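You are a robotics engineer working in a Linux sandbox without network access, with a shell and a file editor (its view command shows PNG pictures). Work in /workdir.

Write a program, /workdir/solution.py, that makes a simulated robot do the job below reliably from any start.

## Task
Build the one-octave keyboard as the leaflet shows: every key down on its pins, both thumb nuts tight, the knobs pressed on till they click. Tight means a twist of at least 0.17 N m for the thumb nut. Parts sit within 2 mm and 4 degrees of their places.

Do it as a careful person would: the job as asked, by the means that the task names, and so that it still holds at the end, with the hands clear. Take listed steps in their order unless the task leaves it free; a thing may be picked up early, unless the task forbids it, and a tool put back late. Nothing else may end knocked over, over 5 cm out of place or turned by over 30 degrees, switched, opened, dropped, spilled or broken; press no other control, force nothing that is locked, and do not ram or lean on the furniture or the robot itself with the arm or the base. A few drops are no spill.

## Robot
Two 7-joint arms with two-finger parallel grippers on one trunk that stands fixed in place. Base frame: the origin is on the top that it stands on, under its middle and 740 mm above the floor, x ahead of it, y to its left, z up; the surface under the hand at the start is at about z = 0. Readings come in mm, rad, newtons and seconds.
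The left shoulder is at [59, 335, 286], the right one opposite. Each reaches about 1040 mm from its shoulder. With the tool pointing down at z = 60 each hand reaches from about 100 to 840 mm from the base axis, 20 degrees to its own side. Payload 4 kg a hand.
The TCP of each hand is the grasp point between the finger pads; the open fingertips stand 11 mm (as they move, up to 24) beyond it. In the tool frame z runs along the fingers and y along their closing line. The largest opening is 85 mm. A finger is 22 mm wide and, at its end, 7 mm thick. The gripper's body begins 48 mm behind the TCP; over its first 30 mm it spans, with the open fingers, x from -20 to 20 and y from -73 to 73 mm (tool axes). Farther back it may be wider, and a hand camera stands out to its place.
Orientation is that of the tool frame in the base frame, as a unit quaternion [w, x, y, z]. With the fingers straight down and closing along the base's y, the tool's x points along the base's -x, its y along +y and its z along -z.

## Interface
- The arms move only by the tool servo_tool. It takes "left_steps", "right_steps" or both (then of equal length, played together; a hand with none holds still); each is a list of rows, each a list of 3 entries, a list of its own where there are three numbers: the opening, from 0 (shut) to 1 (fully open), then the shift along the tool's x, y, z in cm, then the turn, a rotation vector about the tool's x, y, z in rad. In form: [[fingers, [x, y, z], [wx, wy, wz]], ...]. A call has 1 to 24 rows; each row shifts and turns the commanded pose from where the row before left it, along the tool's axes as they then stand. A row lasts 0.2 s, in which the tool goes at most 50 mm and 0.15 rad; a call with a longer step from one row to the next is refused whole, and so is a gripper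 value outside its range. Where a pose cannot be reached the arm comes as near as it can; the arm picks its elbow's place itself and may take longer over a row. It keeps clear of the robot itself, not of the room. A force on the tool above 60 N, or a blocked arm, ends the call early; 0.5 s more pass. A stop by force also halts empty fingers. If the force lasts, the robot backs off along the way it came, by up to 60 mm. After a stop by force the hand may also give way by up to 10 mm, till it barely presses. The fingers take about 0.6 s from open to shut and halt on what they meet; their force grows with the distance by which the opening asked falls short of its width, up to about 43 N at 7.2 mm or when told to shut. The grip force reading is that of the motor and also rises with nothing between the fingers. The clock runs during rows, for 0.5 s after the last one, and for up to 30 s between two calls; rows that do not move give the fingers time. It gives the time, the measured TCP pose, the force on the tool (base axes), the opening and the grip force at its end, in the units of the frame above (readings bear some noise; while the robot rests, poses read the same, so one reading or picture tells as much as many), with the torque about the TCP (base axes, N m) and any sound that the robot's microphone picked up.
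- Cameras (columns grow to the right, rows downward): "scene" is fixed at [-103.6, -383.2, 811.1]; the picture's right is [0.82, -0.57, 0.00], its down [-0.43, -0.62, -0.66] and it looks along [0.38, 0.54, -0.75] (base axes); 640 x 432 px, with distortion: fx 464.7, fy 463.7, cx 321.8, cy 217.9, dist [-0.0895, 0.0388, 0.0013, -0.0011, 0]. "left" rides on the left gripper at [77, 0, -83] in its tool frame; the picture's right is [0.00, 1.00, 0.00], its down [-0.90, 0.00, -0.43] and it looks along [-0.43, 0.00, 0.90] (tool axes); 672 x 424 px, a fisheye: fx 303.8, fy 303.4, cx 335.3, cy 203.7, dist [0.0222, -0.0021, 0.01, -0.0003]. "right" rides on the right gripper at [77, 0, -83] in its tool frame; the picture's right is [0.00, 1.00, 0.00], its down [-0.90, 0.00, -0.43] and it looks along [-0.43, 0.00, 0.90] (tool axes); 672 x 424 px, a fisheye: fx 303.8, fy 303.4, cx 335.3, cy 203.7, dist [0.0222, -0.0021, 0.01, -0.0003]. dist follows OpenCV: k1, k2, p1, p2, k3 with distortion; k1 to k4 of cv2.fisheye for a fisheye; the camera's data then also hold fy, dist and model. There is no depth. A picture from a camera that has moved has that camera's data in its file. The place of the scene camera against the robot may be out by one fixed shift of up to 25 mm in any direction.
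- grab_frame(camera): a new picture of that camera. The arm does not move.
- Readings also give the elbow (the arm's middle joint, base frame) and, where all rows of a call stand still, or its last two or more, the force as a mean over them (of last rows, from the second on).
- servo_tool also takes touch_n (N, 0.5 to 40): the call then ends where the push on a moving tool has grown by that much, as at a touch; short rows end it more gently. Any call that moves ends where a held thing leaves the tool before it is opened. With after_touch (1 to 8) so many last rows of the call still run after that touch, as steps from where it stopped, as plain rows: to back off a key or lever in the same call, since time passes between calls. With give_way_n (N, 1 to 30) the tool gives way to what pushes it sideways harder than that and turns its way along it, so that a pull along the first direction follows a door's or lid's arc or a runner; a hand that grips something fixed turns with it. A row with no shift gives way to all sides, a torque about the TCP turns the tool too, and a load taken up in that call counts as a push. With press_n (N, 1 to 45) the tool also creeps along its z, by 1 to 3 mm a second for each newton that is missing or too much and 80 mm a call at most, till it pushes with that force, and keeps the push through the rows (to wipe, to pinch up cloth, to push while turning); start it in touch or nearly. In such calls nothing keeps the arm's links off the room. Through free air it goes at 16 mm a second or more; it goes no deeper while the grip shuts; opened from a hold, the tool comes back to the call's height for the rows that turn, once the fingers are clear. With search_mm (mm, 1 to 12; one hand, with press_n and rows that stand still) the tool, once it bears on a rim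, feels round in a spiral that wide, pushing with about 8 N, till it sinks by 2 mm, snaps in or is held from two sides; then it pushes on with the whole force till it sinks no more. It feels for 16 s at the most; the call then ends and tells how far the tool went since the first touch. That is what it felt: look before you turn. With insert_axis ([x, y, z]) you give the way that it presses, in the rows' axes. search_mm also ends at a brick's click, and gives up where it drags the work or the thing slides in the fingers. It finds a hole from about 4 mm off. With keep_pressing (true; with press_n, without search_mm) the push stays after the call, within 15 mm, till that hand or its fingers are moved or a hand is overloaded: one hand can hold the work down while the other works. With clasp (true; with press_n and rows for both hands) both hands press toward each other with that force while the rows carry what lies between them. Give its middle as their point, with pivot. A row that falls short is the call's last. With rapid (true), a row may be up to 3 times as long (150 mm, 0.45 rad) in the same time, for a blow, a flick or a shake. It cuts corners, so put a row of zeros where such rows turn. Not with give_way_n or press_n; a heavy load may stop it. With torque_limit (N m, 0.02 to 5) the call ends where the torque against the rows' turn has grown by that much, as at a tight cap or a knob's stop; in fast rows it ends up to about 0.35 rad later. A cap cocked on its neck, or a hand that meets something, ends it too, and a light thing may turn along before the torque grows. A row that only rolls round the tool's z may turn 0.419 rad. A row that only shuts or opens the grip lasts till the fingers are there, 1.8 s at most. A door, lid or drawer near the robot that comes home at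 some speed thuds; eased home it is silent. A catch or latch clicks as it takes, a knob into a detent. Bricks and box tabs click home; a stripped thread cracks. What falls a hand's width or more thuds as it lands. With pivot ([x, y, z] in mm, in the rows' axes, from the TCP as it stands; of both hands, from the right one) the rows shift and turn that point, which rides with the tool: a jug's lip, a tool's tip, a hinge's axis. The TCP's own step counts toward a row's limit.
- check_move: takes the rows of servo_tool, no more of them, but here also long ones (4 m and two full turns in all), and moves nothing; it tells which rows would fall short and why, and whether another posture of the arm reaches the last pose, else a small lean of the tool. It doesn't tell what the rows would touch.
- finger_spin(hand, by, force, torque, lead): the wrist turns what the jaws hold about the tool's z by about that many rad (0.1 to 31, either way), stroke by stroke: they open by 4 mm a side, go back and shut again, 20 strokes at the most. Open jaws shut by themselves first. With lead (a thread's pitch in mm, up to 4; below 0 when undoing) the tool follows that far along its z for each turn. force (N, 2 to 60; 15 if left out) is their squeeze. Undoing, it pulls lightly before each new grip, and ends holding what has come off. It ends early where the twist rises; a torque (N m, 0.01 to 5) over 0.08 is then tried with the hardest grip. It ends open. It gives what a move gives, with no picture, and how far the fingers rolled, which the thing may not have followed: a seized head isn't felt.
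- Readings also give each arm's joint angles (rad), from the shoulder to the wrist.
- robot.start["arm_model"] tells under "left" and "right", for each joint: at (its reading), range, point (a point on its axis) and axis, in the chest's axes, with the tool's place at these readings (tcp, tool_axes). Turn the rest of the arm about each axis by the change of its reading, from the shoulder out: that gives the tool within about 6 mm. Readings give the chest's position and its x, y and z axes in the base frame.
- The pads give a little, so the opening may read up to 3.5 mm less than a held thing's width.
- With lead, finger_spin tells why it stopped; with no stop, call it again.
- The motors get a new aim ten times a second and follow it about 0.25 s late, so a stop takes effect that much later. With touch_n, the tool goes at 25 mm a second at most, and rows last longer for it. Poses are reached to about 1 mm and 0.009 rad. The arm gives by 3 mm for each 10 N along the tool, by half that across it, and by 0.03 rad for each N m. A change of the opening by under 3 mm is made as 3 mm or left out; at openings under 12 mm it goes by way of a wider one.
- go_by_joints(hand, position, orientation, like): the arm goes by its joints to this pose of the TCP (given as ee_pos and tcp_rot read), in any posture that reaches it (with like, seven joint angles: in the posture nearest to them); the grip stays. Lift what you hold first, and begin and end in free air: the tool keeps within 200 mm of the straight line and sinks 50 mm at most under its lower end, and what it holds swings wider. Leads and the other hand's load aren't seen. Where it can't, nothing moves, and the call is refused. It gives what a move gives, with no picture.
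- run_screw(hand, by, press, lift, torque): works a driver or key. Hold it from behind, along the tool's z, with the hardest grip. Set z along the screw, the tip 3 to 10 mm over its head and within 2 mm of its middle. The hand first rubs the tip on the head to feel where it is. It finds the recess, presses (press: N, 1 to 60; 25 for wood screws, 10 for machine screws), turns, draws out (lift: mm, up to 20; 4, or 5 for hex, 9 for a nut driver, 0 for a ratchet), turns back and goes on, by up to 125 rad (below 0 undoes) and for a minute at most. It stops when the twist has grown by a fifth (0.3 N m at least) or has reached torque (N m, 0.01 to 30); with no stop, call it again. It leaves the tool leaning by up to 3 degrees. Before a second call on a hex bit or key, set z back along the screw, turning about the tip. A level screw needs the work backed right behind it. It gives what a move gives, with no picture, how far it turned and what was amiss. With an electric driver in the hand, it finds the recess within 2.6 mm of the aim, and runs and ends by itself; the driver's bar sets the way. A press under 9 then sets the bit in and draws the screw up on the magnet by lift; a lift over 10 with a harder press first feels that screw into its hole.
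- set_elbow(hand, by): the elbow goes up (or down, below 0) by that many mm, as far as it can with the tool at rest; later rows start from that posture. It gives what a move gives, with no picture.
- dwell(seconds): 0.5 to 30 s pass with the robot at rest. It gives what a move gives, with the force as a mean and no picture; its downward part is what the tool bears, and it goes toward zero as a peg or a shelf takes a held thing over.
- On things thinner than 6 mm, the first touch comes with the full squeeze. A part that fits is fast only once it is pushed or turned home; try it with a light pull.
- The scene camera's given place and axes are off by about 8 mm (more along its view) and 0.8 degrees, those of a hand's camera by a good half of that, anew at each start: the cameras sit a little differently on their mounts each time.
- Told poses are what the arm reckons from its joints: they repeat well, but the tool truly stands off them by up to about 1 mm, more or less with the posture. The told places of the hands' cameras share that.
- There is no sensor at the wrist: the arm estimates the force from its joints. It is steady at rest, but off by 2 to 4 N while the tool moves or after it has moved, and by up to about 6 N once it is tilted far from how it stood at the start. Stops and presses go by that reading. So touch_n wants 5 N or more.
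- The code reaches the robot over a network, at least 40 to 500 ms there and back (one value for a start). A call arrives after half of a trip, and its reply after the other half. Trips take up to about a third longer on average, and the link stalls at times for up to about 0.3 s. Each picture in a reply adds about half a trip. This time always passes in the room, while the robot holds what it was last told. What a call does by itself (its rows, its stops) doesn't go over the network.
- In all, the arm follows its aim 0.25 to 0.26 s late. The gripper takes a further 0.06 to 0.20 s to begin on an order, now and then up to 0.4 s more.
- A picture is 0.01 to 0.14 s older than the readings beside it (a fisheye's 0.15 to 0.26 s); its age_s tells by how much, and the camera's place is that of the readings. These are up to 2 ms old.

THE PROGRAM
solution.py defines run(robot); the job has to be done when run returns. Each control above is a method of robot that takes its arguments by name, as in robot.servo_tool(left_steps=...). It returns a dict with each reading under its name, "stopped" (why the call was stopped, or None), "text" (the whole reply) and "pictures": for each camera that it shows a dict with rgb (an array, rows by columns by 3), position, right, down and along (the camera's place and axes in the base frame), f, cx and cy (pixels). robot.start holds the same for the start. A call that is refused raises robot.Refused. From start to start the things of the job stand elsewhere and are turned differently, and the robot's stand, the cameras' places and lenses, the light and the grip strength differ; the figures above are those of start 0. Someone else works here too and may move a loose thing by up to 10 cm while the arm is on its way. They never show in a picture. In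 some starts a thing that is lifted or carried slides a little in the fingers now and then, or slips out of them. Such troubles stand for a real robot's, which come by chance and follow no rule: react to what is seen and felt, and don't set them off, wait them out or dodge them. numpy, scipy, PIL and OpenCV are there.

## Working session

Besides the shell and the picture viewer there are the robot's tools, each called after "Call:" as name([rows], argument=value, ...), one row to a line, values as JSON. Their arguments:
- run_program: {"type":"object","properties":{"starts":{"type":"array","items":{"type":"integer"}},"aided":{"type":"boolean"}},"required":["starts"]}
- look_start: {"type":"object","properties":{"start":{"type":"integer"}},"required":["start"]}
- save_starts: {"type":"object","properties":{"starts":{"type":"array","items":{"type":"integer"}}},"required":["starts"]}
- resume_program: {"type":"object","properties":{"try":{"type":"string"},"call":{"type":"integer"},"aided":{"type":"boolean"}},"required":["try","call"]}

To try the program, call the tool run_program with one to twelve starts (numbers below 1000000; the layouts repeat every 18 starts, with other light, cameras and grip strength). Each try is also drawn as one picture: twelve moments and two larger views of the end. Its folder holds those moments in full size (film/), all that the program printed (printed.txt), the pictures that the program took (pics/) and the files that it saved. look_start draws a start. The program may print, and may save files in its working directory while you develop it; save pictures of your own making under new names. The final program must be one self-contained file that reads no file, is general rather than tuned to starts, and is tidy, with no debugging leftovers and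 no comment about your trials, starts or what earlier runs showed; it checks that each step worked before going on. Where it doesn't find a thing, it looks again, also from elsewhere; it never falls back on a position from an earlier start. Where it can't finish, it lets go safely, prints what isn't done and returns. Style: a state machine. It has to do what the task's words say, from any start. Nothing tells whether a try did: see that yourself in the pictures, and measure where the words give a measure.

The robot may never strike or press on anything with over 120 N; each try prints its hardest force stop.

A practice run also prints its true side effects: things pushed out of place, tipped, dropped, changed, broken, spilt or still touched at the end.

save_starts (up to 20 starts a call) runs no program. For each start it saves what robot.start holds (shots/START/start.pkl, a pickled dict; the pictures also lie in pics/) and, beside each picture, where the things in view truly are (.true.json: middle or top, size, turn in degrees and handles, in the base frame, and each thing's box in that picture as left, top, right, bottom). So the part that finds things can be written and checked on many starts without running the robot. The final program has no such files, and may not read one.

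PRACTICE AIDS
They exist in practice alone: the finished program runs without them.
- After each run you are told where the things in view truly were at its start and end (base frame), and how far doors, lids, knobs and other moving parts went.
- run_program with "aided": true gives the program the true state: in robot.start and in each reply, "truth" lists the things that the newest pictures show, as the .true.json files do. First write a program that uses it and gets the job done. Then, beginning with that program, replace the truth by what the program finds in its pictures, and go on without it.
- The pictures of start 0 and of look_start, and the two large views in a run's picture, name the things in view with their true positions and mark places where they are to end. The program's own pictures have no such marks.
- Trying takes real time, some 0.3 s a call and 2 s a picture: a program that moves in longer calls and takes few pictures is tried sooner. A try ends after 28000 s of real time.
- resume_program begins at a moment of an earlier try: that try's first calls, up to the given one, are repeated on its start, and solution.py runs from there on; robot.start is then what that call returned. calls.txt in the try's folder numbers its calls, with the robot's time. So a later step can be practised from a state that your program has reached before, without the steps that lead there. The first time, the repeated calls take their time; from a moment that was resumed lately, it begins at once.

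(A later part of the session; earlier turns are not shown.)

```bash
cd /workdir && cat src/a_geom.py src/b_vision.py
```

```text
import math
import re
from dataclasses import dataclass, field, replace
from functools import cached_property, lru_cache
from itertools import product

import cv2
import numpy as np
from scipy.spatial.transform import Rotation

# ---------------------------------------------------------------- poses


def vec(*values):
    return np.array(values, float)


def rot(vector):
    return cv2.Rodrigues(np.asarray(vector, float))[0]


def rotvec(matrix):
    return Rotation.from_matrix(matrix).as_rotvec()


def wrap(angle):
    return (angle + math.pi) % (2 * math.pi) - math.pi


def norm(v):
    return np.linalg.norm(v, axis=-1)


def unit(v):
    return v / np.maximum(norm(v), 1e-12)[..., None]


class Pose:
    """A rigid placement: rotation R and position p (mm)."""

    def __init__(self, p=(0, 0, 0), R=None):
        self.p = np.array(p, float)
        self.R = np.eye(3) if R is None else np.array(R, float)

    @staticmethod
    def flat(x, y, z=0.0, yaw=0.0):
        return Pose((x, y, z), rot((0, 0, yaw)))

    def __matmul__(self, other):
        return Pose(self(other.p), self.R @ other.R)

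    def __call__(self, points):
        return np.asarray(points, float) @ self.R.T + self.p

    def inv(self):
        return Pose(-self.R.T @ self.p, self.R.T)

    def nudged(self, twist):
        """Shifted and turned along its own axes."""
        return self @ Pose(twist[:3], rot(twist[3:]))

    def twist_to(self, other):
        step = self.inv() @ other
        return np.r_[step.p, rotvec(step.R)]

    def shifted(self, by):
        return Pose(self.p + by, self.R)

    def raised(self, by):
        return self.shifted((0, 0, by))

    def backed(self, by):
        """Drawn back along its own z."""
        return self.shifted(-by * self.R[:, 2])

    @property
    def yaw(self):
        return math.atan2(self.R[1, 0] - self.R[0, 1], self.R[0, 0] + self.R[1, 1])

    @property
    def tilt(self):
        return math.acos(min(1.0, max(-1.0, self.R[2, 2])))


# ---------------------------------------------------------------- cameras and edge fitting

CAMERA_MOUNT = Pose((77, 0, -83), np.array([[0, -0.9032, -0.4292], [1, 0, 0], [0, -0.4292, 0.9032]]))
PAD_LENGTH = 37.5


def tip_reach(gap):
    """How far the fingertips stand beyond the TCP at this opening."""
    return 24.1 - 13.0 * (gap / 85.0) ** 2.8


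def hand_blocks(gap):
    """Boxes (tool frame) that enclose the gripper as its own camera sees it."""
    tip, half = tip_reach(gap), gap / 2
    sizes = [(12, half - 0.8, half + 8.5, tip - 40, tip + 1), (14, half + 1, half + 17, tip - 64, tip - 4),
             (20, min(half, 22) + 6, half + 37, -90, tip - 31), (36, 0, 60, -130, -66)]
    right = [[(-x, y0, z0), (x, y1, z1)] for x, y0, y1, z0, z1 in sizes]
    left = [[(-x, -y1, z0), (x, -y0, z1)] for x, y0, y1, z0, z1 in sizes]
    return np.array(right + left, float)


def blocked(points, eye, blocks, inset=0.0):
    """Which points are hidden from the eye by one of the boxes."""
    if len(blocks) == 0:
        return np.zeros(len(points), bool)
    way = eye - points
    way = np.where(abs(way) < 1e-9, 1e-9, way)[:, None]
    a = (blocks[None, :, 0] + inset - points[:, None]) / way
    b = (blocks[None, :, 1] - inset - points[:, None]) / way
    enter, leave = np.minimum(a, b).max(2), np.maximum(a, b).min(2)
    return ((enter < leave) & (leave > 0) & (enter < 1)).any(1)


class View:
    """A picture of a hand's fisheye camera and where it was taken."""

    def __init__(self, picture, tool, mount, gap):
        self.image = np.asarray(picture["rgb"], np.float32)
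        self.focal = vec(picture["f"], picture["fy"])
        self.centre = vec(picture["cx"], picture["cy"])
        self.dist = np.array(picture["dist"], float)
        self.tool, self.gap = tool, gap
        self.camera = tool @ mount

    @cached_property
    def tones(self):
        """For each pixel: how red, how blue and how bright it is (logarithms), and whether it shows the room."""
        height, width = self.image.shape[:2]
        pixels = np.stack(np.meshgrid(np.arange(2, width, 4), np.arange(2, height, 4)), -1).reshape(-1, 2)
        clear = self.inside(pixels) & ~self.behind_hand(self.camera.p + 400 * self.rays(pixels))
        clear = cv2.erode(clear.reshape(-1, len(range(2, width, 4))).astype(np.float32), np.ones((3, 3)))
        red, green, blue = cv2.split(np.log(self.image + 6))
        return cv2.merge([red - green, blue - green, (red + green + blue) / 3, cv2.resize(clear, (width, height))])

    def bend(self, angle):
        k, sq = self.dist, angle * angle
        return 1 + sq * (k[0] + sq * (k[1] + sq * (k[2] + sq * k[3])))

    def project(self, points):
        q = (np.asarray(points, float) - self.camera.p) @ self.camera.R
        off = np.maximum(np.hypot(q[..., 0], q[..., 1]), 1e-9)
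        angle = np.minimum(np.arctan2(off, q[..., 2]), 1.5)
        return q[..., :2] * (angle * self.bend(angle) / off)[..., None] * self.focal + self.centre

    def rays(self, pixels):
        q = (np.asarray(pixels, float) - self.centre) / self.focal
        radius = np.maximum(norm(q), 1e-9)
        angle = radius
        for _ in range(6):
            angle = radius / self.bend(angle)
        local = np.concatenate([q * (np.sin(angle) / radius)[..., None], np.cos(angle)[..., None]], -1)
        return local @ self.camera.R.T

    def at_height(self, pixels, z):
        rays = self.rays(pixels)
        return self.camera.p + rays * ((z - self.camera.p[2]) / np.minimum(rays[..., 2], -1e-3))[..., None]

    def inside(self, pixels, margin=4):
        height, width = self.image.shape[:2]
        return ((pixels[..., 0] > margin) & (pixels[..., 0] < width - 1 - margin) & (pixels[..., 1] > margin)
                & (pixels[..., 1] < height - 1 - margin) & (norm(pixels - self.centre) < 1.06 * self.focal[0]))

    def behind_hand(self, points):
        back = self.tool.inv()
        return blocked(back(points), back(self.camera.p), hand_blocks(self.gap))

    def sample(self, pixels, image=None):
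        grid = np.atleast_3d(pixels[None] if pixels.ndim == 2 else pixels).astype(np.float32)
        out = cv2.remap(self.image if image is None else image, grid[..., 0], grid[..., 1], cv2.INTER_LINEAR,
                        borderMode=cv2.BORDER_REPLICATE)
        return out[0] if pixels.ndim == 2 else out


PLAIN, REDNESS = 0, 1


class Shape:
    """A rigid thing as points along its edges, and as boxes that hide what lies behind it."""

    def __init__(self, spacing=2.5, of_hand=False):
        self.spacing, self.of_hand = spacing, of_hand
        self.edges = np.zeros((0, 16))
        self.blocks = np.zeros((0, 2, 3))

    def add(self, points, along, face_a, face_b, radius=0.0, crease=True, colour=PLAIN, side=0):
        rows = np.zeros((len(points), 16))
        rows[:, 0:3], rows[:, 3:6], rows[:, 6:9], rows[:, 9:12] = points, along, face_a, face_b
        rows[:, 12:] = radius, crease and not radius, colour, side
        self.edges = np.vstack([self.edges, rows])

    def line(self, a, b, face_a, face_b, margin=1.0, **style):
        a, b = vec(*a), vec(*b)
        length = norm(b - a)
        if length > 2 * margin + 0.5:
            count = max(1, round((length - 2 * margin) / self.spacing))
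            steps = margin + (np.arange(count) + 0.5) * (length - 2 * margin) / count
            self.add(a + steps[:, None] * (b - a) / length, (b - a) / length, face_a, face_b, **style)

    def block(self, low, high):
        self.blocks = np.concatenate([self.blocks, [np.sort([low, high], axis=0)]])

    def prism(self, outline, start, end, axis=2, **style):
        """A counter-clockwise outline drawn out along an axis."""
        def place(a, b, c):
            return np.roll(vec(a, b, c), axis - 2)
        corners = np.array(outline, float)
        sides = unit(np.roll(corners, -1, 0) - corners)
        normals = [place(s[1], -s[0], 0) for s in sides]
        for i, (a, b) in enumerate(zip(corners, np.roll(corners, -1, 0))):
            self.line(place(*a, start), place(*b, start), normals[i], place(0, 0, -1), **style)
            self.line(place(*a, end), place(*b, end), normals[i], place(0, 0, 1), **style)
            if sides[i - 1] @ (sides[i][1], -sides[i][0]) > 0:
                self.line(place(*a, start), place(*a, end), normals[i - 1], normals[i], **style)

    def box(self, low, high, radius=0.0, **style):
        low, high = np.sort([low, high], axis=0)
        self.block(low + 0.6 * radius, high - 0.6 * radius)
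        (x0, y0, z0), (x1, y1, z1) = low + radius, high - radius
        self.prism([(x0, y0), (x1, y0), (x1, y1), (x0, y1)], z0, z1, radius=radius, **style)

    def rod(self, x, y, radius, z0, z1, **style):
        for side in (-1, 1):
            self.line((x, y, z0), (x, y, z1), 0, 0, margin=0, radius=radius, side=side, **style)

    def ring(self, x, y, z, radius, up=1, hole=False, count=32, **style):
        angles = (np.arange(count) + 0.5) * 2 * math.pi / count
        out = np.c_[np.cos(angles), np.sin(angles), np.zeros(count)]
        self.add((x, y, z) + radius * out, np.cross((0, 0, 1), out), (0, 0, up), (0, 0, up) if hole else out, **style)

    def joined(self, other, shift):
        shape = Shape()
        shape.edges = np.vstack([self.edges, other.edges + np.r_[shift, np.zeros(13)]])
        shape.blocks = np.concatenate([self.blocks, other.blocks + shift])
        return shape

    def outline(self, eye):
        """The edge points that show from the eye (own frame), their directions and their rows."""
        rows = self.edges
        points, along, face_a, face_b = rows[:, 0:3], rows[:, 3:6], rows[:, 6:9], rows[:, 9:12]
        radius, crease, side = rows[:, 12], rows[:, 13] > 0, rows[:, 15]
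        sight = unit(eye - points)
        facing_a, facing_b = (face_a * sight).sum(1), (face_b * sight).sum(1)
        across = unit(np.cross(along, sight))
        sign = np.where(side != 0, side, np.sign((across * (face_a + face_b)).sum(1)))
        points = points + across * (sign * radius)[:, None]
        shows = (side != 0) | (facing_a * facing_b < 0) | (crease & (facing_a > 0.12) & (facing_b > 0.12))
        shows &= abs((along * sight).sum(1)) < 0.95
        index = np.flatnonzero(shows)
        index = index[~blocked(points[index], eye, self.blocks, 0.25)]
        return points[index], along[index], index


def find_edges(view, pixels, normals, colours, reach):
    """For each point, the offset along its normal to the best edge near it, and that edge's strength."""
    steps = np.arange(-reach - 2.5, reach + 2.51, 0.5)
    line = pixels[:, None] + normals[:, None] * steps[None, :, None]
    along = normals[:, None, ::-1] * (1, -1)
    profile = sum(view.sample(line + k * along) for k in (-1.2, 0, 1.2)) / 3
    profile = 16 * np.sqrt(profile + 8)
    red = colours == REDNESS
    profile[red] = (profile[red, :, 0] - profile[red, :, 1])[..., None] * 0.8
    slope = norm(2 * (profile[:, 4:] - profile[:, :-4]) + 2 * (profile[:, 3:-1] - profile[:, 1:-3])) / 6
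    steps = steps[3:-3]
    before, here, after = slope[:, :-2], slope[:, 1:-1], slope[:, 2:]
    merit = np.where((here > before) & (here >= after), np.sqrt(here) * np.exp(-1.5 * (steps / reach) ** 2), 0)
    best = np.arange(len(pixels)), merit.argmax(1)
    curve = np.minimum(before[best] - 2 * here[best] + after[best], -1e-6)
    offset = steps[best[1]] + np.clip(0.25 * (before[best] - after[best]) / curve, -0.25, 0.25)
    return offset, np.where(merit[best] > 0, here[best], 0)


@dataclass
class Edges:
    """Edge points of a shape (own frame) matched with points of a picture."""
    view: View
    points: np.ndarray
    normals: np.ndarray
    found: np.ndarray
    trust: np.ndarray
    index: np.ndarray

    def misses(self, pose):
        return ((self.view.project(pose(self.points)) - self.found) * self.normals).sum(1)


def match_edges(view, shape, pose, reach, others=()):
    points, along, index = shape.outline(pose.inv()(view.camera.p))
    world = pose(points)
    pixels = view.project(world)
    keep = view.inside(pixels)
    if not shape.of_hand:
        keep &= ~view.behind_hand(world)
    for other, place in others:
        back = place.inv()
        keep &= ~blocked(back(world), back(view.camera.p), other.blocks, -0.8)
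    points, along, index, pixels = points[keep], along[keep], index[keep], pixels[keep]
    if len(points) == 0:
        return Edges(view, points, pixels, pixels, np.zeros(0), index)
    normals = unit(view.project(pose(points + 0.1 * along)) - pixels)[:, ::-1] * (-1, 1)
    offset, strength = find_edges(view, pixels, normals, shape.edges[index, 14], reach)
    trust = np.clip((strength - 2.5) / 5, 0, 1)
    return Edges(view, points, normals, pixels + normals * offset[:, None], trust, index)


@dataclass
class Fit:
    pose: Pose
    support: float      # share of the edge points in view that lie on an edge of the picture
    count: int          # how many do


def adjust(terms, sigma, reaches, start=None):
    """Finds the unknowns (zero, give or take sigma) that put the shapes' edges on those in the pictures.

    Each term is a view, a shape, a function from the unknowns to the shape's pose, and what may hide it.
    """
    sigma = np.array(sigma, float)
    x = np.zeros(len(sigma)) if start is None else start / sigma
    eye = np.eye(len(sigma))
    for reach in reaches:
        matches = [(match_edges(view, shape, place(x * sigma), reach, others), place)
                   for view, shape, place, others in terms]

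        def misses(at):
            return np.concatenate([match.misses(place(at * sigma)) for match, place in matches])
        base = misses(x)
        trust = np.concatenate([match.trust for match, _ in matches])
        jacobian = np.array([(misses(x + 1e-3 * probe) - base) * 1e3 for probe in eye]).T
        step = np.zeros(len(sigma))
        for scale in np.geomspace(0.6, 0.25, 6) * reach:
            weight = trust / (1 + ((base + jacobian @ step) / scale) ** 2) ** 2 / max(1.0, 0.3 * reach) ** 2
            step = -np.linalg.solve(jacobian.T @ (jacobian * weight[:, None]) + eye, jacobian.T @ (weight * base) + x)
        x = x + step
    good = trust * (abs(base + jacobian @ step) < 0.9)
    return x * sigma, good.sum() / max(len(good), 1), int(good.sum())


def fit_shape(views, shape, guess, sigma, reaches=(8, 5, 3, 2), others=(), start=None):
    """Moves a shape from a guess (good to sigma, own axes) until it matches the pictures."""
    terms = [(view, shape, guess.nudged, others) for view in views]
    twist, support, count = adjust(terms, sigma, reaches, None if start is None else guess.twist_to(start))
    return Fit(guess.nudged(twist), support, count)


def scan_shape(views, shape, guess, sigma, others=(), tries=800):
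    """Of many poses around a guess, the one whose edges fall on the most contrast."""
    twists = np.random.default_rng(0).normal(size=(tries, 6)) * sigma
    turns = guess.R @ Rotation.from_rotvec(twists[:, 3:]).as_matrix()
    score = np.zeros(tries)
    for view in views:
        match = match_edges(view, shape, guess, 2, others)
        if len(match.points):
            pixels = view.project(match.points @ turns.transpose(0, 2, 1) + guess(twists[:, None, :3]))
            one, other = (view.sample(pixels + way * match.normals, view.tones) for way in (-1.5, 1.5))
            score += np.minimum(norm((one - other)[..., :3]), 0.3).sum(1)
    return guess.nudged(twists[score.argmax()])


def merit(views, shape, pose, others=()):
    """The share of a shape's edges that show in the pictures, beyond what chance gives at that spot.

    Its ends count as much as its sides.
    """
    def share(place):
        matches = [match_edges(view, shape, place, 2, others) for view in views]
        shown = np.concatenate([match.trust * (abs(match.misses(place)) < 0.9) for match in matches])
        lengthwise = np.concatenate([abs(shape.edges[match.index, 4]) > 0.7 for match in matches])
        return np.mean([shown[group].sum() / (group.sum() + 4) for group in (lengthwise, ~lengthwise)])
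    return share(pose) - np.mean([share(pose.nudged(vec(x, y, 0, 0, 0, 0))) for x in (-5, 5) for y in (-5, 5)])
```

```bash
cd /workdir && cat src/c_models.py src/d_calib.py src/e_arm.py
```

```text
# ---------------------------------------------------------------- the kit, in mm
# Every part has its origin under its middle, x toward the player's right and y toward the rear.

PITCH = 23.5
WHITE_PLACES = [(k - 3.5) * PITCH for k in range(8)]
BLACK_PLACES = [k * PITCH for k in (-3, -2, 0, 1, 2)]
STUD_PLACES, SHAFT_PLACES, POST_ROW = (-96.0, 96.0), (-46.0, 0.0, 46.0), 64.0
WHITE_PIN_ROW, BLACK_PIN_ROW, REAR_PIN_ROW = -60.0, -22.0, 35.8
FELT_TOP, BLOCK_TOP, POST_TOP = 17.2, 40.6, 60.5
WHITE_HOLE, HEAD_HOLE, BLACK_HOLE, PANEL_HOLES = 54.0, -41.8, 30.7, 9.0
PANEL_THICKNESS, NUT_HEIGHT, KNOB_HEIGHT = 6.0, 14.0, 17.0
THREAD_PITCH = 1.0
X, Y, Z = np.eye(3)


def case_shape():
    shape = Shape(3.0)
    shape.box((-94.5, -83.3, 0), (94.5, 83.5, 15.7))
    shape.box((-94.5, 48.8, 15.7), (94.5, 83.5, BLOCK_TOP))
    rows = shape.edges
    shape.edges = rows[(abs(rows[:, 3]) > 0.9) & (rows[:, 2] > 1) & ~((rows[:, 1] > 0) & (rows[:, 2] < 20))]
    for front, rear in ((-70, -50), (-30, -14), (26, 46)):
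        for y, way in ((front, -1), (rear, 1)):
            shape.line((-92, y, FELT_TOP), (92, y, FELT_TOP), way * Y, Z, crease=False, colour=REDNESS)
            shape.line((-92, y, 15.7), (92, y, 15.7), way * Y, -Z, crease=False, colour=REDNESS)
    for side in (-1, 1):
        shape.box((side * 94.5, -85.7, 2.5), (side * 111, 25, 23.4), radius=2.7)
        shape.box((side * 94.5, 25, 2.5), (side * 111, 86.3, 40.7), radius=2.7)
        for front, rear in ((-83, -72), (-48, -32), (-11, 24)):
            shape.line((side * 94.5, front, 15.7), (side * 94.5, rear, 15.7), Z, -side * X, colour=REDNESS)
    for x in STUD_PLACES:
        shape.rod(x, POST_ROW, 3.1, 43, 58)
    for x in SHAFT_PLACES:
        shape.rod(x, POST_ROW - 0.3, 2.4, 43, 58)
    shape.spacing = 1.5
    for places, row in ((WHITE_PLACES, WHITE_PIN_ROW), (BLACK_PLACES, BLACK_PIN_ROW)):
        for x in places:
            shape.rod(x, row, 1.5, 18.5, 23, colour=REDNESS)
            shape.rod(x, REAR_PIN_ROW, 1.5, 18.5, 25, colour=REDNESS)
    return shape


def white_shape(left_notch, right_notch):
    shape = Shape(2.0)
    head, notch, end = 11.4, -19, 64
    left, right = -5.75 if left_notch else -head, 5.75 if right_notch else head
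    shape.prism([(-head, -end), (head, -end)] + [(head, notch), (right, notch)] * right_notch
                + [(right, end), (left, end)] + [(left, notch), (-head, notch)] * left_notch, 1, 16)
    shape.block((-head, -end, 0), (head, notch, 16))
    shape.block((left, -end, 0), (right, end, 16))
    shape.ring(0, WHITE_HOLE, 16, 1.8, hole=True, count=12)
    for y in (WHITE_HOLE, HEAD_HOLE):
        shape.ring(0, y, 0, 1.8, up=-1, hole=True, count=12)
    return shape


def black_shape():
    shape = Shape(2.0)
    body, ridge, end, front, rear, low, top = 5.3, 4.85, 40.4, -35.2, 17.7, 16, 28
    slope = unit(vec(0, low - top, front + end))
    for way in (-1, 1):
        x, r, flank = way * body, way * ridge, unit(vec(way * (top - low), 0, body - ridge))
        shape.line((x, -end, 1), (x, end, 1), way * X, -Z)
        shape.line((x, rear, low), (x, end, low), way * X, Z)
        shape.line((r, front, top), (r, rear, top), flank, Z)
        shape.line((x, -end, 0), (x, -end, low), way * X, -Y)
        shape.line((x, end, 0), (x, end, low), way * X, Y)
        shape.line((x, -end, low), (r, front, top), flank, slope)
        shape.line((x, rear, low), (r, rear, top), flank, Y)
        shape.line((x, -end, low), (x, rear, low), way * X, flank, crease=False)
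        shape.line((-body, way * end, 1), (body, way * end, 1), way * Y, -Z)
    shape.line((-body, end, low), (body, end, low), Y, Z)
    shape.line((-body, -end, low), (body, -end, low), -Y, slope)
    shape.line((-ridge, front, top), (ridge, front, top), slope, Z)
    shape.line((-ridge, rear, top), (ridge, rear, top), Y, Z)
    shape.block((-body, -end, 0), (body, end, low))
    shape.block((-ridge, front, 0), (ridge, rear, top))
    shape.ring(0, BLACK_HOLE, low, 1.8, hole=True, count=12)
    return shape


def panel_shape():
    shape = Shape(3.0)
    shape.box((-111, -29, 0), (111, 29, PANEL_THICKNESS))
    for places, radius in ((STUD_PLACES, 3.3), (SHAFT_PLACES, 3.1)):
        for x in places:
            shape.ring(x, PANEL_HOLES, PANEL_THICKNESS, radius, hole=True, count=16)
    return shape


def round_shape(radius, bottom, rim, mark_radius, mark_height):
    """An upright cylinder with a round mark on its top."""
    shape = Shape(2.0)
    shape.ring(0, 0, rim, radius)
    shape.ring(0, 0, bottom, radius, up=-1)
    shape.rod(0, 0, radius, bottom + 0.5, rim - 0.5)
    shape.ring(0, 0, mark_height, mark_radius, hole=True, count=round(4 * mark_radius))
    shape.block((-0.7 * radius, -0.7 * radius, bottom), (0.7 * radius, 0.7 * radius, rim))
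    return shape


def pads_shape():
    """The open finger pads, in the tool's frame."""
    shape = Shape(1.5, of_hand=True)
    for way in (-1, 1):
        shape.box((-10.9, way * 42.8, -26.55), (10.9, way * 49.55, 10.9), crease=False)
    return shape


CASE, PANEL, BLACK, PADS = case_shape(), panel_shape(), black_shape(), pads_shape()
NUT, KNOB = round_shape(11.8, 6, NUT_HEIGHT, 2.9, NUT_HEIGHT), round_shape(9.95, 1, 16.4, 7.3, KNOB_HEIGHT)


# The ways a part can lie: with its +x, -x, +y, -y, +z or -z upward.
RESTS = [rot(axis * quarters * math.pi / 2) for axis, quarters in ((Y, -1), (Y, 1), (X, 1), (X, -1), (X, 0), (Y, 2))]
NEVER = 9


@dataclass(eq=False)
class Kind:
    """A sort of part and how it is handled."""
    name: str
    shape: Shape
    colour: str
    size: tuple
    holds: list             # where it is gripped from above, best first: x, y, height of the fingertips, width
    across: int             # the axis that the fingers then close along
    top: tuple = ()         # where it is pressed down
    entry: float = 0.0      # how high over its seat it meets its pins or posts
    caught: float = 0.0     # how high over its seat they all guide it
    pinches: tuple = ()     # where it is gripped to turn it over: axis, spot, width
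    turns: tuple = (NEVER,) * 4 + (0, NEVER)    # how far each of the rests is from upright
    round: bool = False

    @property
    def middle(self):
        return vec(0, 0, self.size[2] / 2)

    def drop(self, turn):
        """How far the part reaches below its origin when it is so turned."""
        up = turn[..., 2, :]
        return abs(up) @ self.size / 2 - up @ self.middle


def white_kind(left_notch, right_notch):
    x, width = 2.8 * (left_notch - right_notch), 22.4 - 5.6 * (left_notch + right_notch)
    holds = [(x, 15, 9, width), (x, -3, 9, width), (0, -38, 9, 22.4), (x, 30, 9, width)]
    pinches = [(axis, (x, y, 8), 16 if axis else width) for axis in (0, 2) for y in (5, 30, 50)]
    return Kind("white key", white_shape(left_notch, right_notch), "white", (22.5, 128, 16), holds, 0, (x, 8, 16), 22, 10,
                pinches + [(0, (0, -40, 8), 22.4), (2, (0, -40, 8), 16)], (2, 2, 1, 1.5, 0, 2))


def round_kind(name, shape, colour, width, height, entry, caught, waist):
    return Kind(name, shape, colour, (width, width, height), [(0, 0, 4, width)], 0, (0, 0, height), entry, caught,
                [(0, (0, 0, waist), width)], (1, 1, 1, 1, 0, 2), round=True)


WHITE_KINDS = C_KEY, D_KEY, E_KEY, TOP_KEY = [white_kind(*notches) for notches in ((0, 1), (1, 1), (1, 0), (0, 0))]
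BLACK_KIND = Kind("black key", BLACK, "black", (10.6, 80.8, 28), [(0, y, 20, 10.5) for y in (-6, -20, 6)], 0, (0, 0, 28),
                  22, 10, [(1, (0, 0, 8), 80.5), (2, (0, -8, 14), 28), (0, (0, -22, 14), 10.5), (0, (0, 8, 14), 10.5)],
                  (1, 1, 1.5, 1.5, 0, 2))
PANEL_KIND = Kind("panel", PANEL, "green", (222, 58, PANEL_THICKNESS), [(x, 0, 1, 58) for x in (-23.5, 0, 23.5)], 1,
                  (-23, 6, PANEL_THICKNESS), 20, 15)
NUT_KIND = round_kind("thumb nut", NUT, "yellow", 23.6, NUT_HEIGHT, 14, 9, 9.5)
KNOB_KIND = round_kind("knob", KNOB, "orange", 19.8, KNOB_HEIGHT, 13, 6, 8.5)
CASE_KIND = Kind("case", CASE, "red", (222, 172, BLOCK_TOP), [(x, 68, 29, 34.7) for x in (-23, 23, -71, 71)], 1)


@dataclass(eq=False)
class Step:
    """A part of the leaflet and its seat in the case."""
    name: str
    kind: Kind
    seat: Pose


STEPS = ([Step("white key " + note, kind, Pose((x, REAR_PIN_ROW - WHITE_HOLE, FELT_TOP)))
          for note, kind, x in zip("C D E F G A B C'".split(), (C_KEY, D_KEY, E_KEY, C_KEY, D_KEY, D_KEY, E_KEY, TOP_KEY),
                                   WHITE_PLACES)]
         + [Step(f"black key {note}#", BLACK_KIND, Pose((x, REAR_PIN_ROW - BLACK_HOLE, FELT_TOP)))
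            for note, x in zip("CDFGA", BLACK_PLACES)]
         + [Step("panel", PANEL_KIND, Pose((0, POST_ROW - PANEL_HOLES, 41.0)))]
         + [Step(side + " thumb nut", NUT_KIND, Pose((x, POST_ROW, 47.0)))
            for side, x in zip(("left", "right"), STUD_PLACES)]
         + [Step(label + " knob", KNOB_KIND, Pose((x, POST_ROW, 48.0)))
            for label, x in zip(("pitch", "tone", "level"), SHAFT_PLACES)])


def solid(*boxes):
    shape = Shape()
    for low, high in boxes:
        shape.block(low, high)
    return shape


PINS = solid(*[((-86, row - 4, 0), (86, row + 4, top))
               for row, top in ((WHITE_PIN_ROW, 29), (BLACK_PIN_ROW, 29), (REAR_PIN_ROW, 39))],
             *[((x - 4, POST_ROW - 4, 0), (x + 4, POST_ROW + 4, POST_TOP)) for x in STUD_PLACES + SHAFT_PLACES])
TRUNK = solid(((-70, -70, 0), (58, 70, 15)), ((-70, -45, 0), (45, 45, 800)),
              ((15, 285, 0), (105, 375, 340)), ((15, -375, 0), (105, -285, 340)))


def calibrate(views, case):
    """The camera's true place on its hand, and the case's pose, from views of the case and of the open pads."""
    sigma = np.r_[6, 6, 1, 0.004, 0.004, 0.04, 4, 4, 4, 0.008, 0.008, 0.008,
                  np.tile((0.3, 0.3, 0.3, 0.001, 0.001, 0.001), len(views))]
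    mount = views[0].tool.inv() @ views[0].camera
    x = np.zeros(len(sigma))

    def case_term(i, view):
        return view, CASE, lambda at: (view.camera @ mount.nudged(at[6:12] + at[12 + 6 * i:18 + 6 * i]).inv()
                                       @ view.tool.inv() @ case.nudged(at[:6])), ()
    for i, view in enumerate(views):
        fits = [fit_shape([view], CASE, case, (10, 10, 6, 0.015, 0.015, 0.05), (16, 12, 9, 6, 4, 3),
                          start=case.shifted((dx, dy, 0))) for dx in (-9, 0, 9) for dy in (-9, 0, 9)]
        seen = max(fits, key=lambda fit: fit.support).pose
        x[12 + 6 * i:18 + 6 * i] = view.camera.twist_to(case @ seen.inv() @ view.camera)
    terms = [case_term(i, view) for i, view in enumerate(views)]
    x, _, _ = adjust(terms, sigma, (3, 3, 3), x)
    terms += [(view, PADS, lambda at, view=view: view.camera @ mount.nudged(at[6:12]).inv(), ()) for view in views]
    x, support, _ = adjust(terms, sigma, (5, 3, 2, 2), x)
    return mount.nudged(x[6:12]), case.nudged(x[:6]), support


# ---------------------------------------------------------------- arms

FINGERS_DOWN = np.diag([-1.0, 1.0, -1.0])
FULL_OPENING = 85.0
UPPER_ARM, FOREARM, WRIST_LENGTH = 420.0, 314.0, 309.5
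NEAREST, FARTHEST = 250.0, 725.0    # how near and far from its shoulder a wrist can be


def hand_pose(x, y, z, yaw=0.0, pitch=0.0):
    """Fingers down with the camera looking toward yaw; pitch swings the fingers that way."""
    return Pose((x, y, z), rot((0, 0, yaw)) @ rot((0, -pitch, 0)) @ FINGERS_DOWN)


def heading(tool):
    return math.atan2(-tool.R[0, 1], tool.R[1, 1])


def lean(tool):
    return rotvec(rot((0, 0, -heading(tool))) @ tool.R @ FINGERS_DOWN)


def efforts(path):
    """How many rows each step of a path needs."""
    steps = np.array([a.twist_to(b) for a, b in zip(path, path[1:])])
    return np.maximum(norm(steps[:, :3]) / 45, norm(steps[:, 3:]) / 0.138)


class Arm:
    """One arm with its gripper and camera. Every move is reckoned from the measured pose."""

    def __init__(self, robot, side):
        self.robot, self.side = robot, side
        self.sign = 1 if side == "left" else -1
        self.shoulder = vec(60, 330 * self.sign, 286)
        self.mount, self.calibrated = CAMERA_MOUNT, False
        self.opening = FULL_OPENING
        self.sounds = ""
        self.read(robot.start)

    def read(self, reply):
        w, x, y, z = reply[self.side + "_tcp_rot"]
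        self.tool = Pose(reply[self.side + "_ee_pos"], Rotation.from_quat((x, y, z, w)).as_matrix())
        self.gap = reply[self.side + "_finger_gap"]
        self.force = np.array(reply[self.side + "_contact_force"])
        self.joints, self.elbow = reply[self.side + "_joint angles"], vec(*reply[self.side + "_elbow"])
        self.sounds += " ".join(line for line in reply["text"].split("\n") if line.startswith("heard"))

    def polar(self, point):
        x, y = point[:2] - self.shoulder[:2]
        return math.hypot(x, y), math.atan2(y, x)

    def span(self, tool):
        return norm(tool((0, 0, -WRIST_LENGTH)) - self.shoulder)

    def bend(self, tool):
        """The angle from the forearm down to the fingers. The wrist flips over if it passes zero."""
        out, span = unit(np.r_[tool.p[:2] - self.shoulder[:2], 0]), self.span(tool)
        wrist = tool((0, 0, -WRIST_LENGTH)) - self.shoulder
        fold = math.acos(np.clip((span ** 2 + FOREARM ** 2 - UPPER_ARM ** 2) / (2 * span * FOREARM), -1, 1))
        return math.atan2(wrist[2], wrist @ out) - fold - math.atan2(tool.R[2, 2], tool.R[:, 2] @ out)

    @property
    def flipped(self):
        return self.joints[5] < -0.1 or abs(self.joints[4]) > 1.6

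    def swing(self, tool, near=2.9):
        """How far the wrist is wound from looking straight away from the shoulder; it can go about one turn."""
        return near + wrap(self.sign * (heading(tool) - self.polar(tool.p)[1]) - near)

    def winding(self):
        return self.swing(self.tool, math.pi - 0.15 - self.joints[6] - self.joints[4] * math.cos(self.joints[5]))

    def within_reach(self, tool, nearest=NEAREST + 6, farthest=FARTHEST - 6):
        """The pose, shifted away from the shoulder or toward it as far as the arm needs."""
        out = unit(np.r_[tool.p[:2] - self.shoulder[:2], 0])
        wrist = tool((0, 0, -WRIST_LENGTH)) - self.shoulder
        span = min(max(norm(wrist), nearest), farthest)
        along = wrist @ out
        if span == norm(wrist) or along ** 2 + span ** 2 < wrist @ wrist:
            return tool
        return tool.shifted(out * (math.sqrt(along ** 2 + span ** 2 - wrist @ wrist) - along))

    def leg(self, start, goal, swing, goal_swing):
        """Poses a row apart along the straight way, bent where it would pass too near the shoulder."""
        (r0, a0), (r1, a1) = self.polar(start.p), self.polar(goal.p)
        leans, spans = (lean(start), lean(goal)), (self.span(start), self.span(goal))
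        arc = max(min(abs(a1 - a0), 3.0), 1e-6)

        def at(t):
            inverse = (math.sin((1 - t) * arc) / r0 + math.sin(t * arc) / r1) / math.sin(arc)
            radius, azimuth = max(1 / inverse, min(r0, r1, 200) - 1), a0 + (a1 - a0) * t
            yaw = azimuth + self.sign * (swing + (goal_swing - swing) * t)
            place = self.shoulder[:2] + radius * vec(math.cos(azimuth), math.sin(azimuth))
            pose = Pose((*place, start.p[2] + (goal.p[2] - start.p[2]) * t),
                        rot((0, 0, yaw)) @ rot(leans[0] + (leans[1] - leans[0]) * t) @ FINGERS_DOWN)
            return self.within_reach(pose, min(NEAREST + 6, *spans) - 0.5, max(FARTHEST - 6, *spans) + 0.5)
        times = np.linspace(0, 1, 5 + int(norm(goal.p - start.p) / 15 + abs(goal_swing - swing) * 10))
        effort = np.r_[0, np.cumsum(efforts([at(t) for t in times]) + 1e-6)]
        marks = np.linspace(0, effort[-1], math.ceil(effort[-1]) + 1)[1:-1]
        return [at(t) for t in np.interp(marks, effort, times)] + [goal]

    def path(self, stops, swing, goal_swing, turn_at):
        """Poses from stop to stop; the wrist winds to its new swing after the stop with that number."""
        swings = [self.swing(pose, swing if i <= turn_at else goal_swing) for i, pose in enumerate(stops)]
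        return [pose for i in range(len(stops) - 1) if stops[i] is not stops[i + 1]
                for pose in self.leg(stops[i], stops[i + 1], swings[i], swings[i + 1])]

    def rows(self, path):
        steps = [a.twist_to(b) for a, b in zip([self.tool] + path, path)]
        return [[self.opening / FULL_OPENING, (step[:3] / 10).tolist(), step[3:].tolist()] for step in steps]

    def can_follow(self, path):
        """Asks the robot whether the whole path is in reach."""
        path = [self.tool] + path
        while len(path) > 25:
            bends = [norm(a.p + c.p - 2 * b.p) + norm(a.p - c.p) / 8 + 30 * norm(a.twist_to(c)[3:])
                     for a, b, c in zip(path, path[1:], path[2:])]
            del path[1 + int(np.argmin(bends))]
        try:
            return "short" not in self.robot.check_move(**{self.side + "_steps": self.rows(path[1:])})["text"]
        except self.robot.Refused:
            return False

    def follow(self, path, rest=0, stride=49.5, **options):
        """True if the path was run to its end."""
        fine = []
        for start, goal in zip([self.tool] + path, path):
            step = start.twist_to(goal)
            count = math.ceil(max(norm(step[:3]) / stride, norm(step[3:]) / 0.149, 1e-9))
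            fine += [start.nudged(step * k / count) for k in range(1, count + 1)]
        rows = self.rows(fine + fine[-1:] * rest)
        for first in range(0, len(rows), 24):
            reply = self.robot.servo_tool(**{self.side + "_steps": rows[first:first + 24]}, **options)
            self.read(reply)
            if reply["stopped"] or "out of reach" in reply["text"]:
                return False
        return True

    def move(self, goal, rest=1, **options):
        """A short, straight move."""
        return self.follow([goal], rest, **options)

    def settle(self, goal, **options):
        """The same, made good if the arm ends beside its aim."""
        for _ in range(3):
            if not self.move(goal, **options):
                return False
            miss = goal.twist_to(self.tool)
            if norm((self.tool.p - goal.p)[:2]) < 0.35 and abs(miss[2]) < 0.8 and norm(miss[3:]) < 0.005:
                break
        return True

    def set_opening(self, opening):
        self.opening = min(max(float(opening), 0.0), FULL_OPENING)
        self.move(self.tool, rest=0)

    def feel_for_hole(self):
        """Lets what is held feel its way round on the rim that it stands on."""
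        self.read(self.robot.servo_tool(**{self.side + "_steps": self.rows([self.tool] * 3)}, press_n=8, search_mm=3.5,
                                        insert_axis=(-self.tool.R[2]).tolist()))

    def spin(self, torque):
        """Screws on what is between the fingers. Tells how far they rolled, and why they stopped if they did."""
        reply = self.robot.finger_spin(hand=self.side, by=20, force=15, torque=torque, lead=THREAD_PITCH)
        self.read(reply)
        self.opening = self.gap
        told = dict(re.findall(r"^([a-z ]+): (.*)$", reply["text"], re.MULTILINE))
        return float(told.get("fingers rolled", 0)), told.get("stopped", "")

    def look(self):
        picture = self.robot.grab_frame(camera=self.side)["pictures"][self.side]
        return View(picture, self.tool, self.mount, self.gap)

    def straighten(self):
        """Brings the joints back to their usual posture; the hand ends where it was.

        A flipped wrist is first stretched in line with the forearm, where it can roll back on the spot.
        """
        home, way = self.tool, []
        x, y, z, w = Rotation.from_matrix(home.R).as_quat()
        like = [-self.sign * self.polar(home.p)[1], 0.2, 0, 1.8, 0, 1.2, 2.9 - self.swing(home)]
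        if self.flipped:
            wrist = Pose(home((0, 0, -WRIST_LENGTH)))
            forearm = unit(wrist.p - self.elbow)
            turn = unit(np.cross(home.R[:, 2], forearm)) * (math.acos(home.R[:, 2] @ forearm) - 0.2)
            way = [wrist @ Pose(R=rot(share * turn)) @ wrist.inv() @ home for share in np.linspace(0, 1, 14)]
            self.follow(way[1:])
        try:
            self.read(self.robot.go_by_joints(hand=self.side, position=home.p.tolist(), orientation=[w, x, y, z], like=like))
        except self.robot.Refused:
            if way:
                self.follow(way[-2::-1])

    def facing(self, radius, azimuth, z, swing, pitch=0.0):
        """A pose given from the shoulder; the azimuth counts toward the arm's own side."""
        x, y = self.shoulder[:2] + radius * vec(math.cos(azimuth), math.sin(self.sign * azimuth))
        return hand_pose(x, y, z, self.sign * (azimuth + swing), pitch)
```

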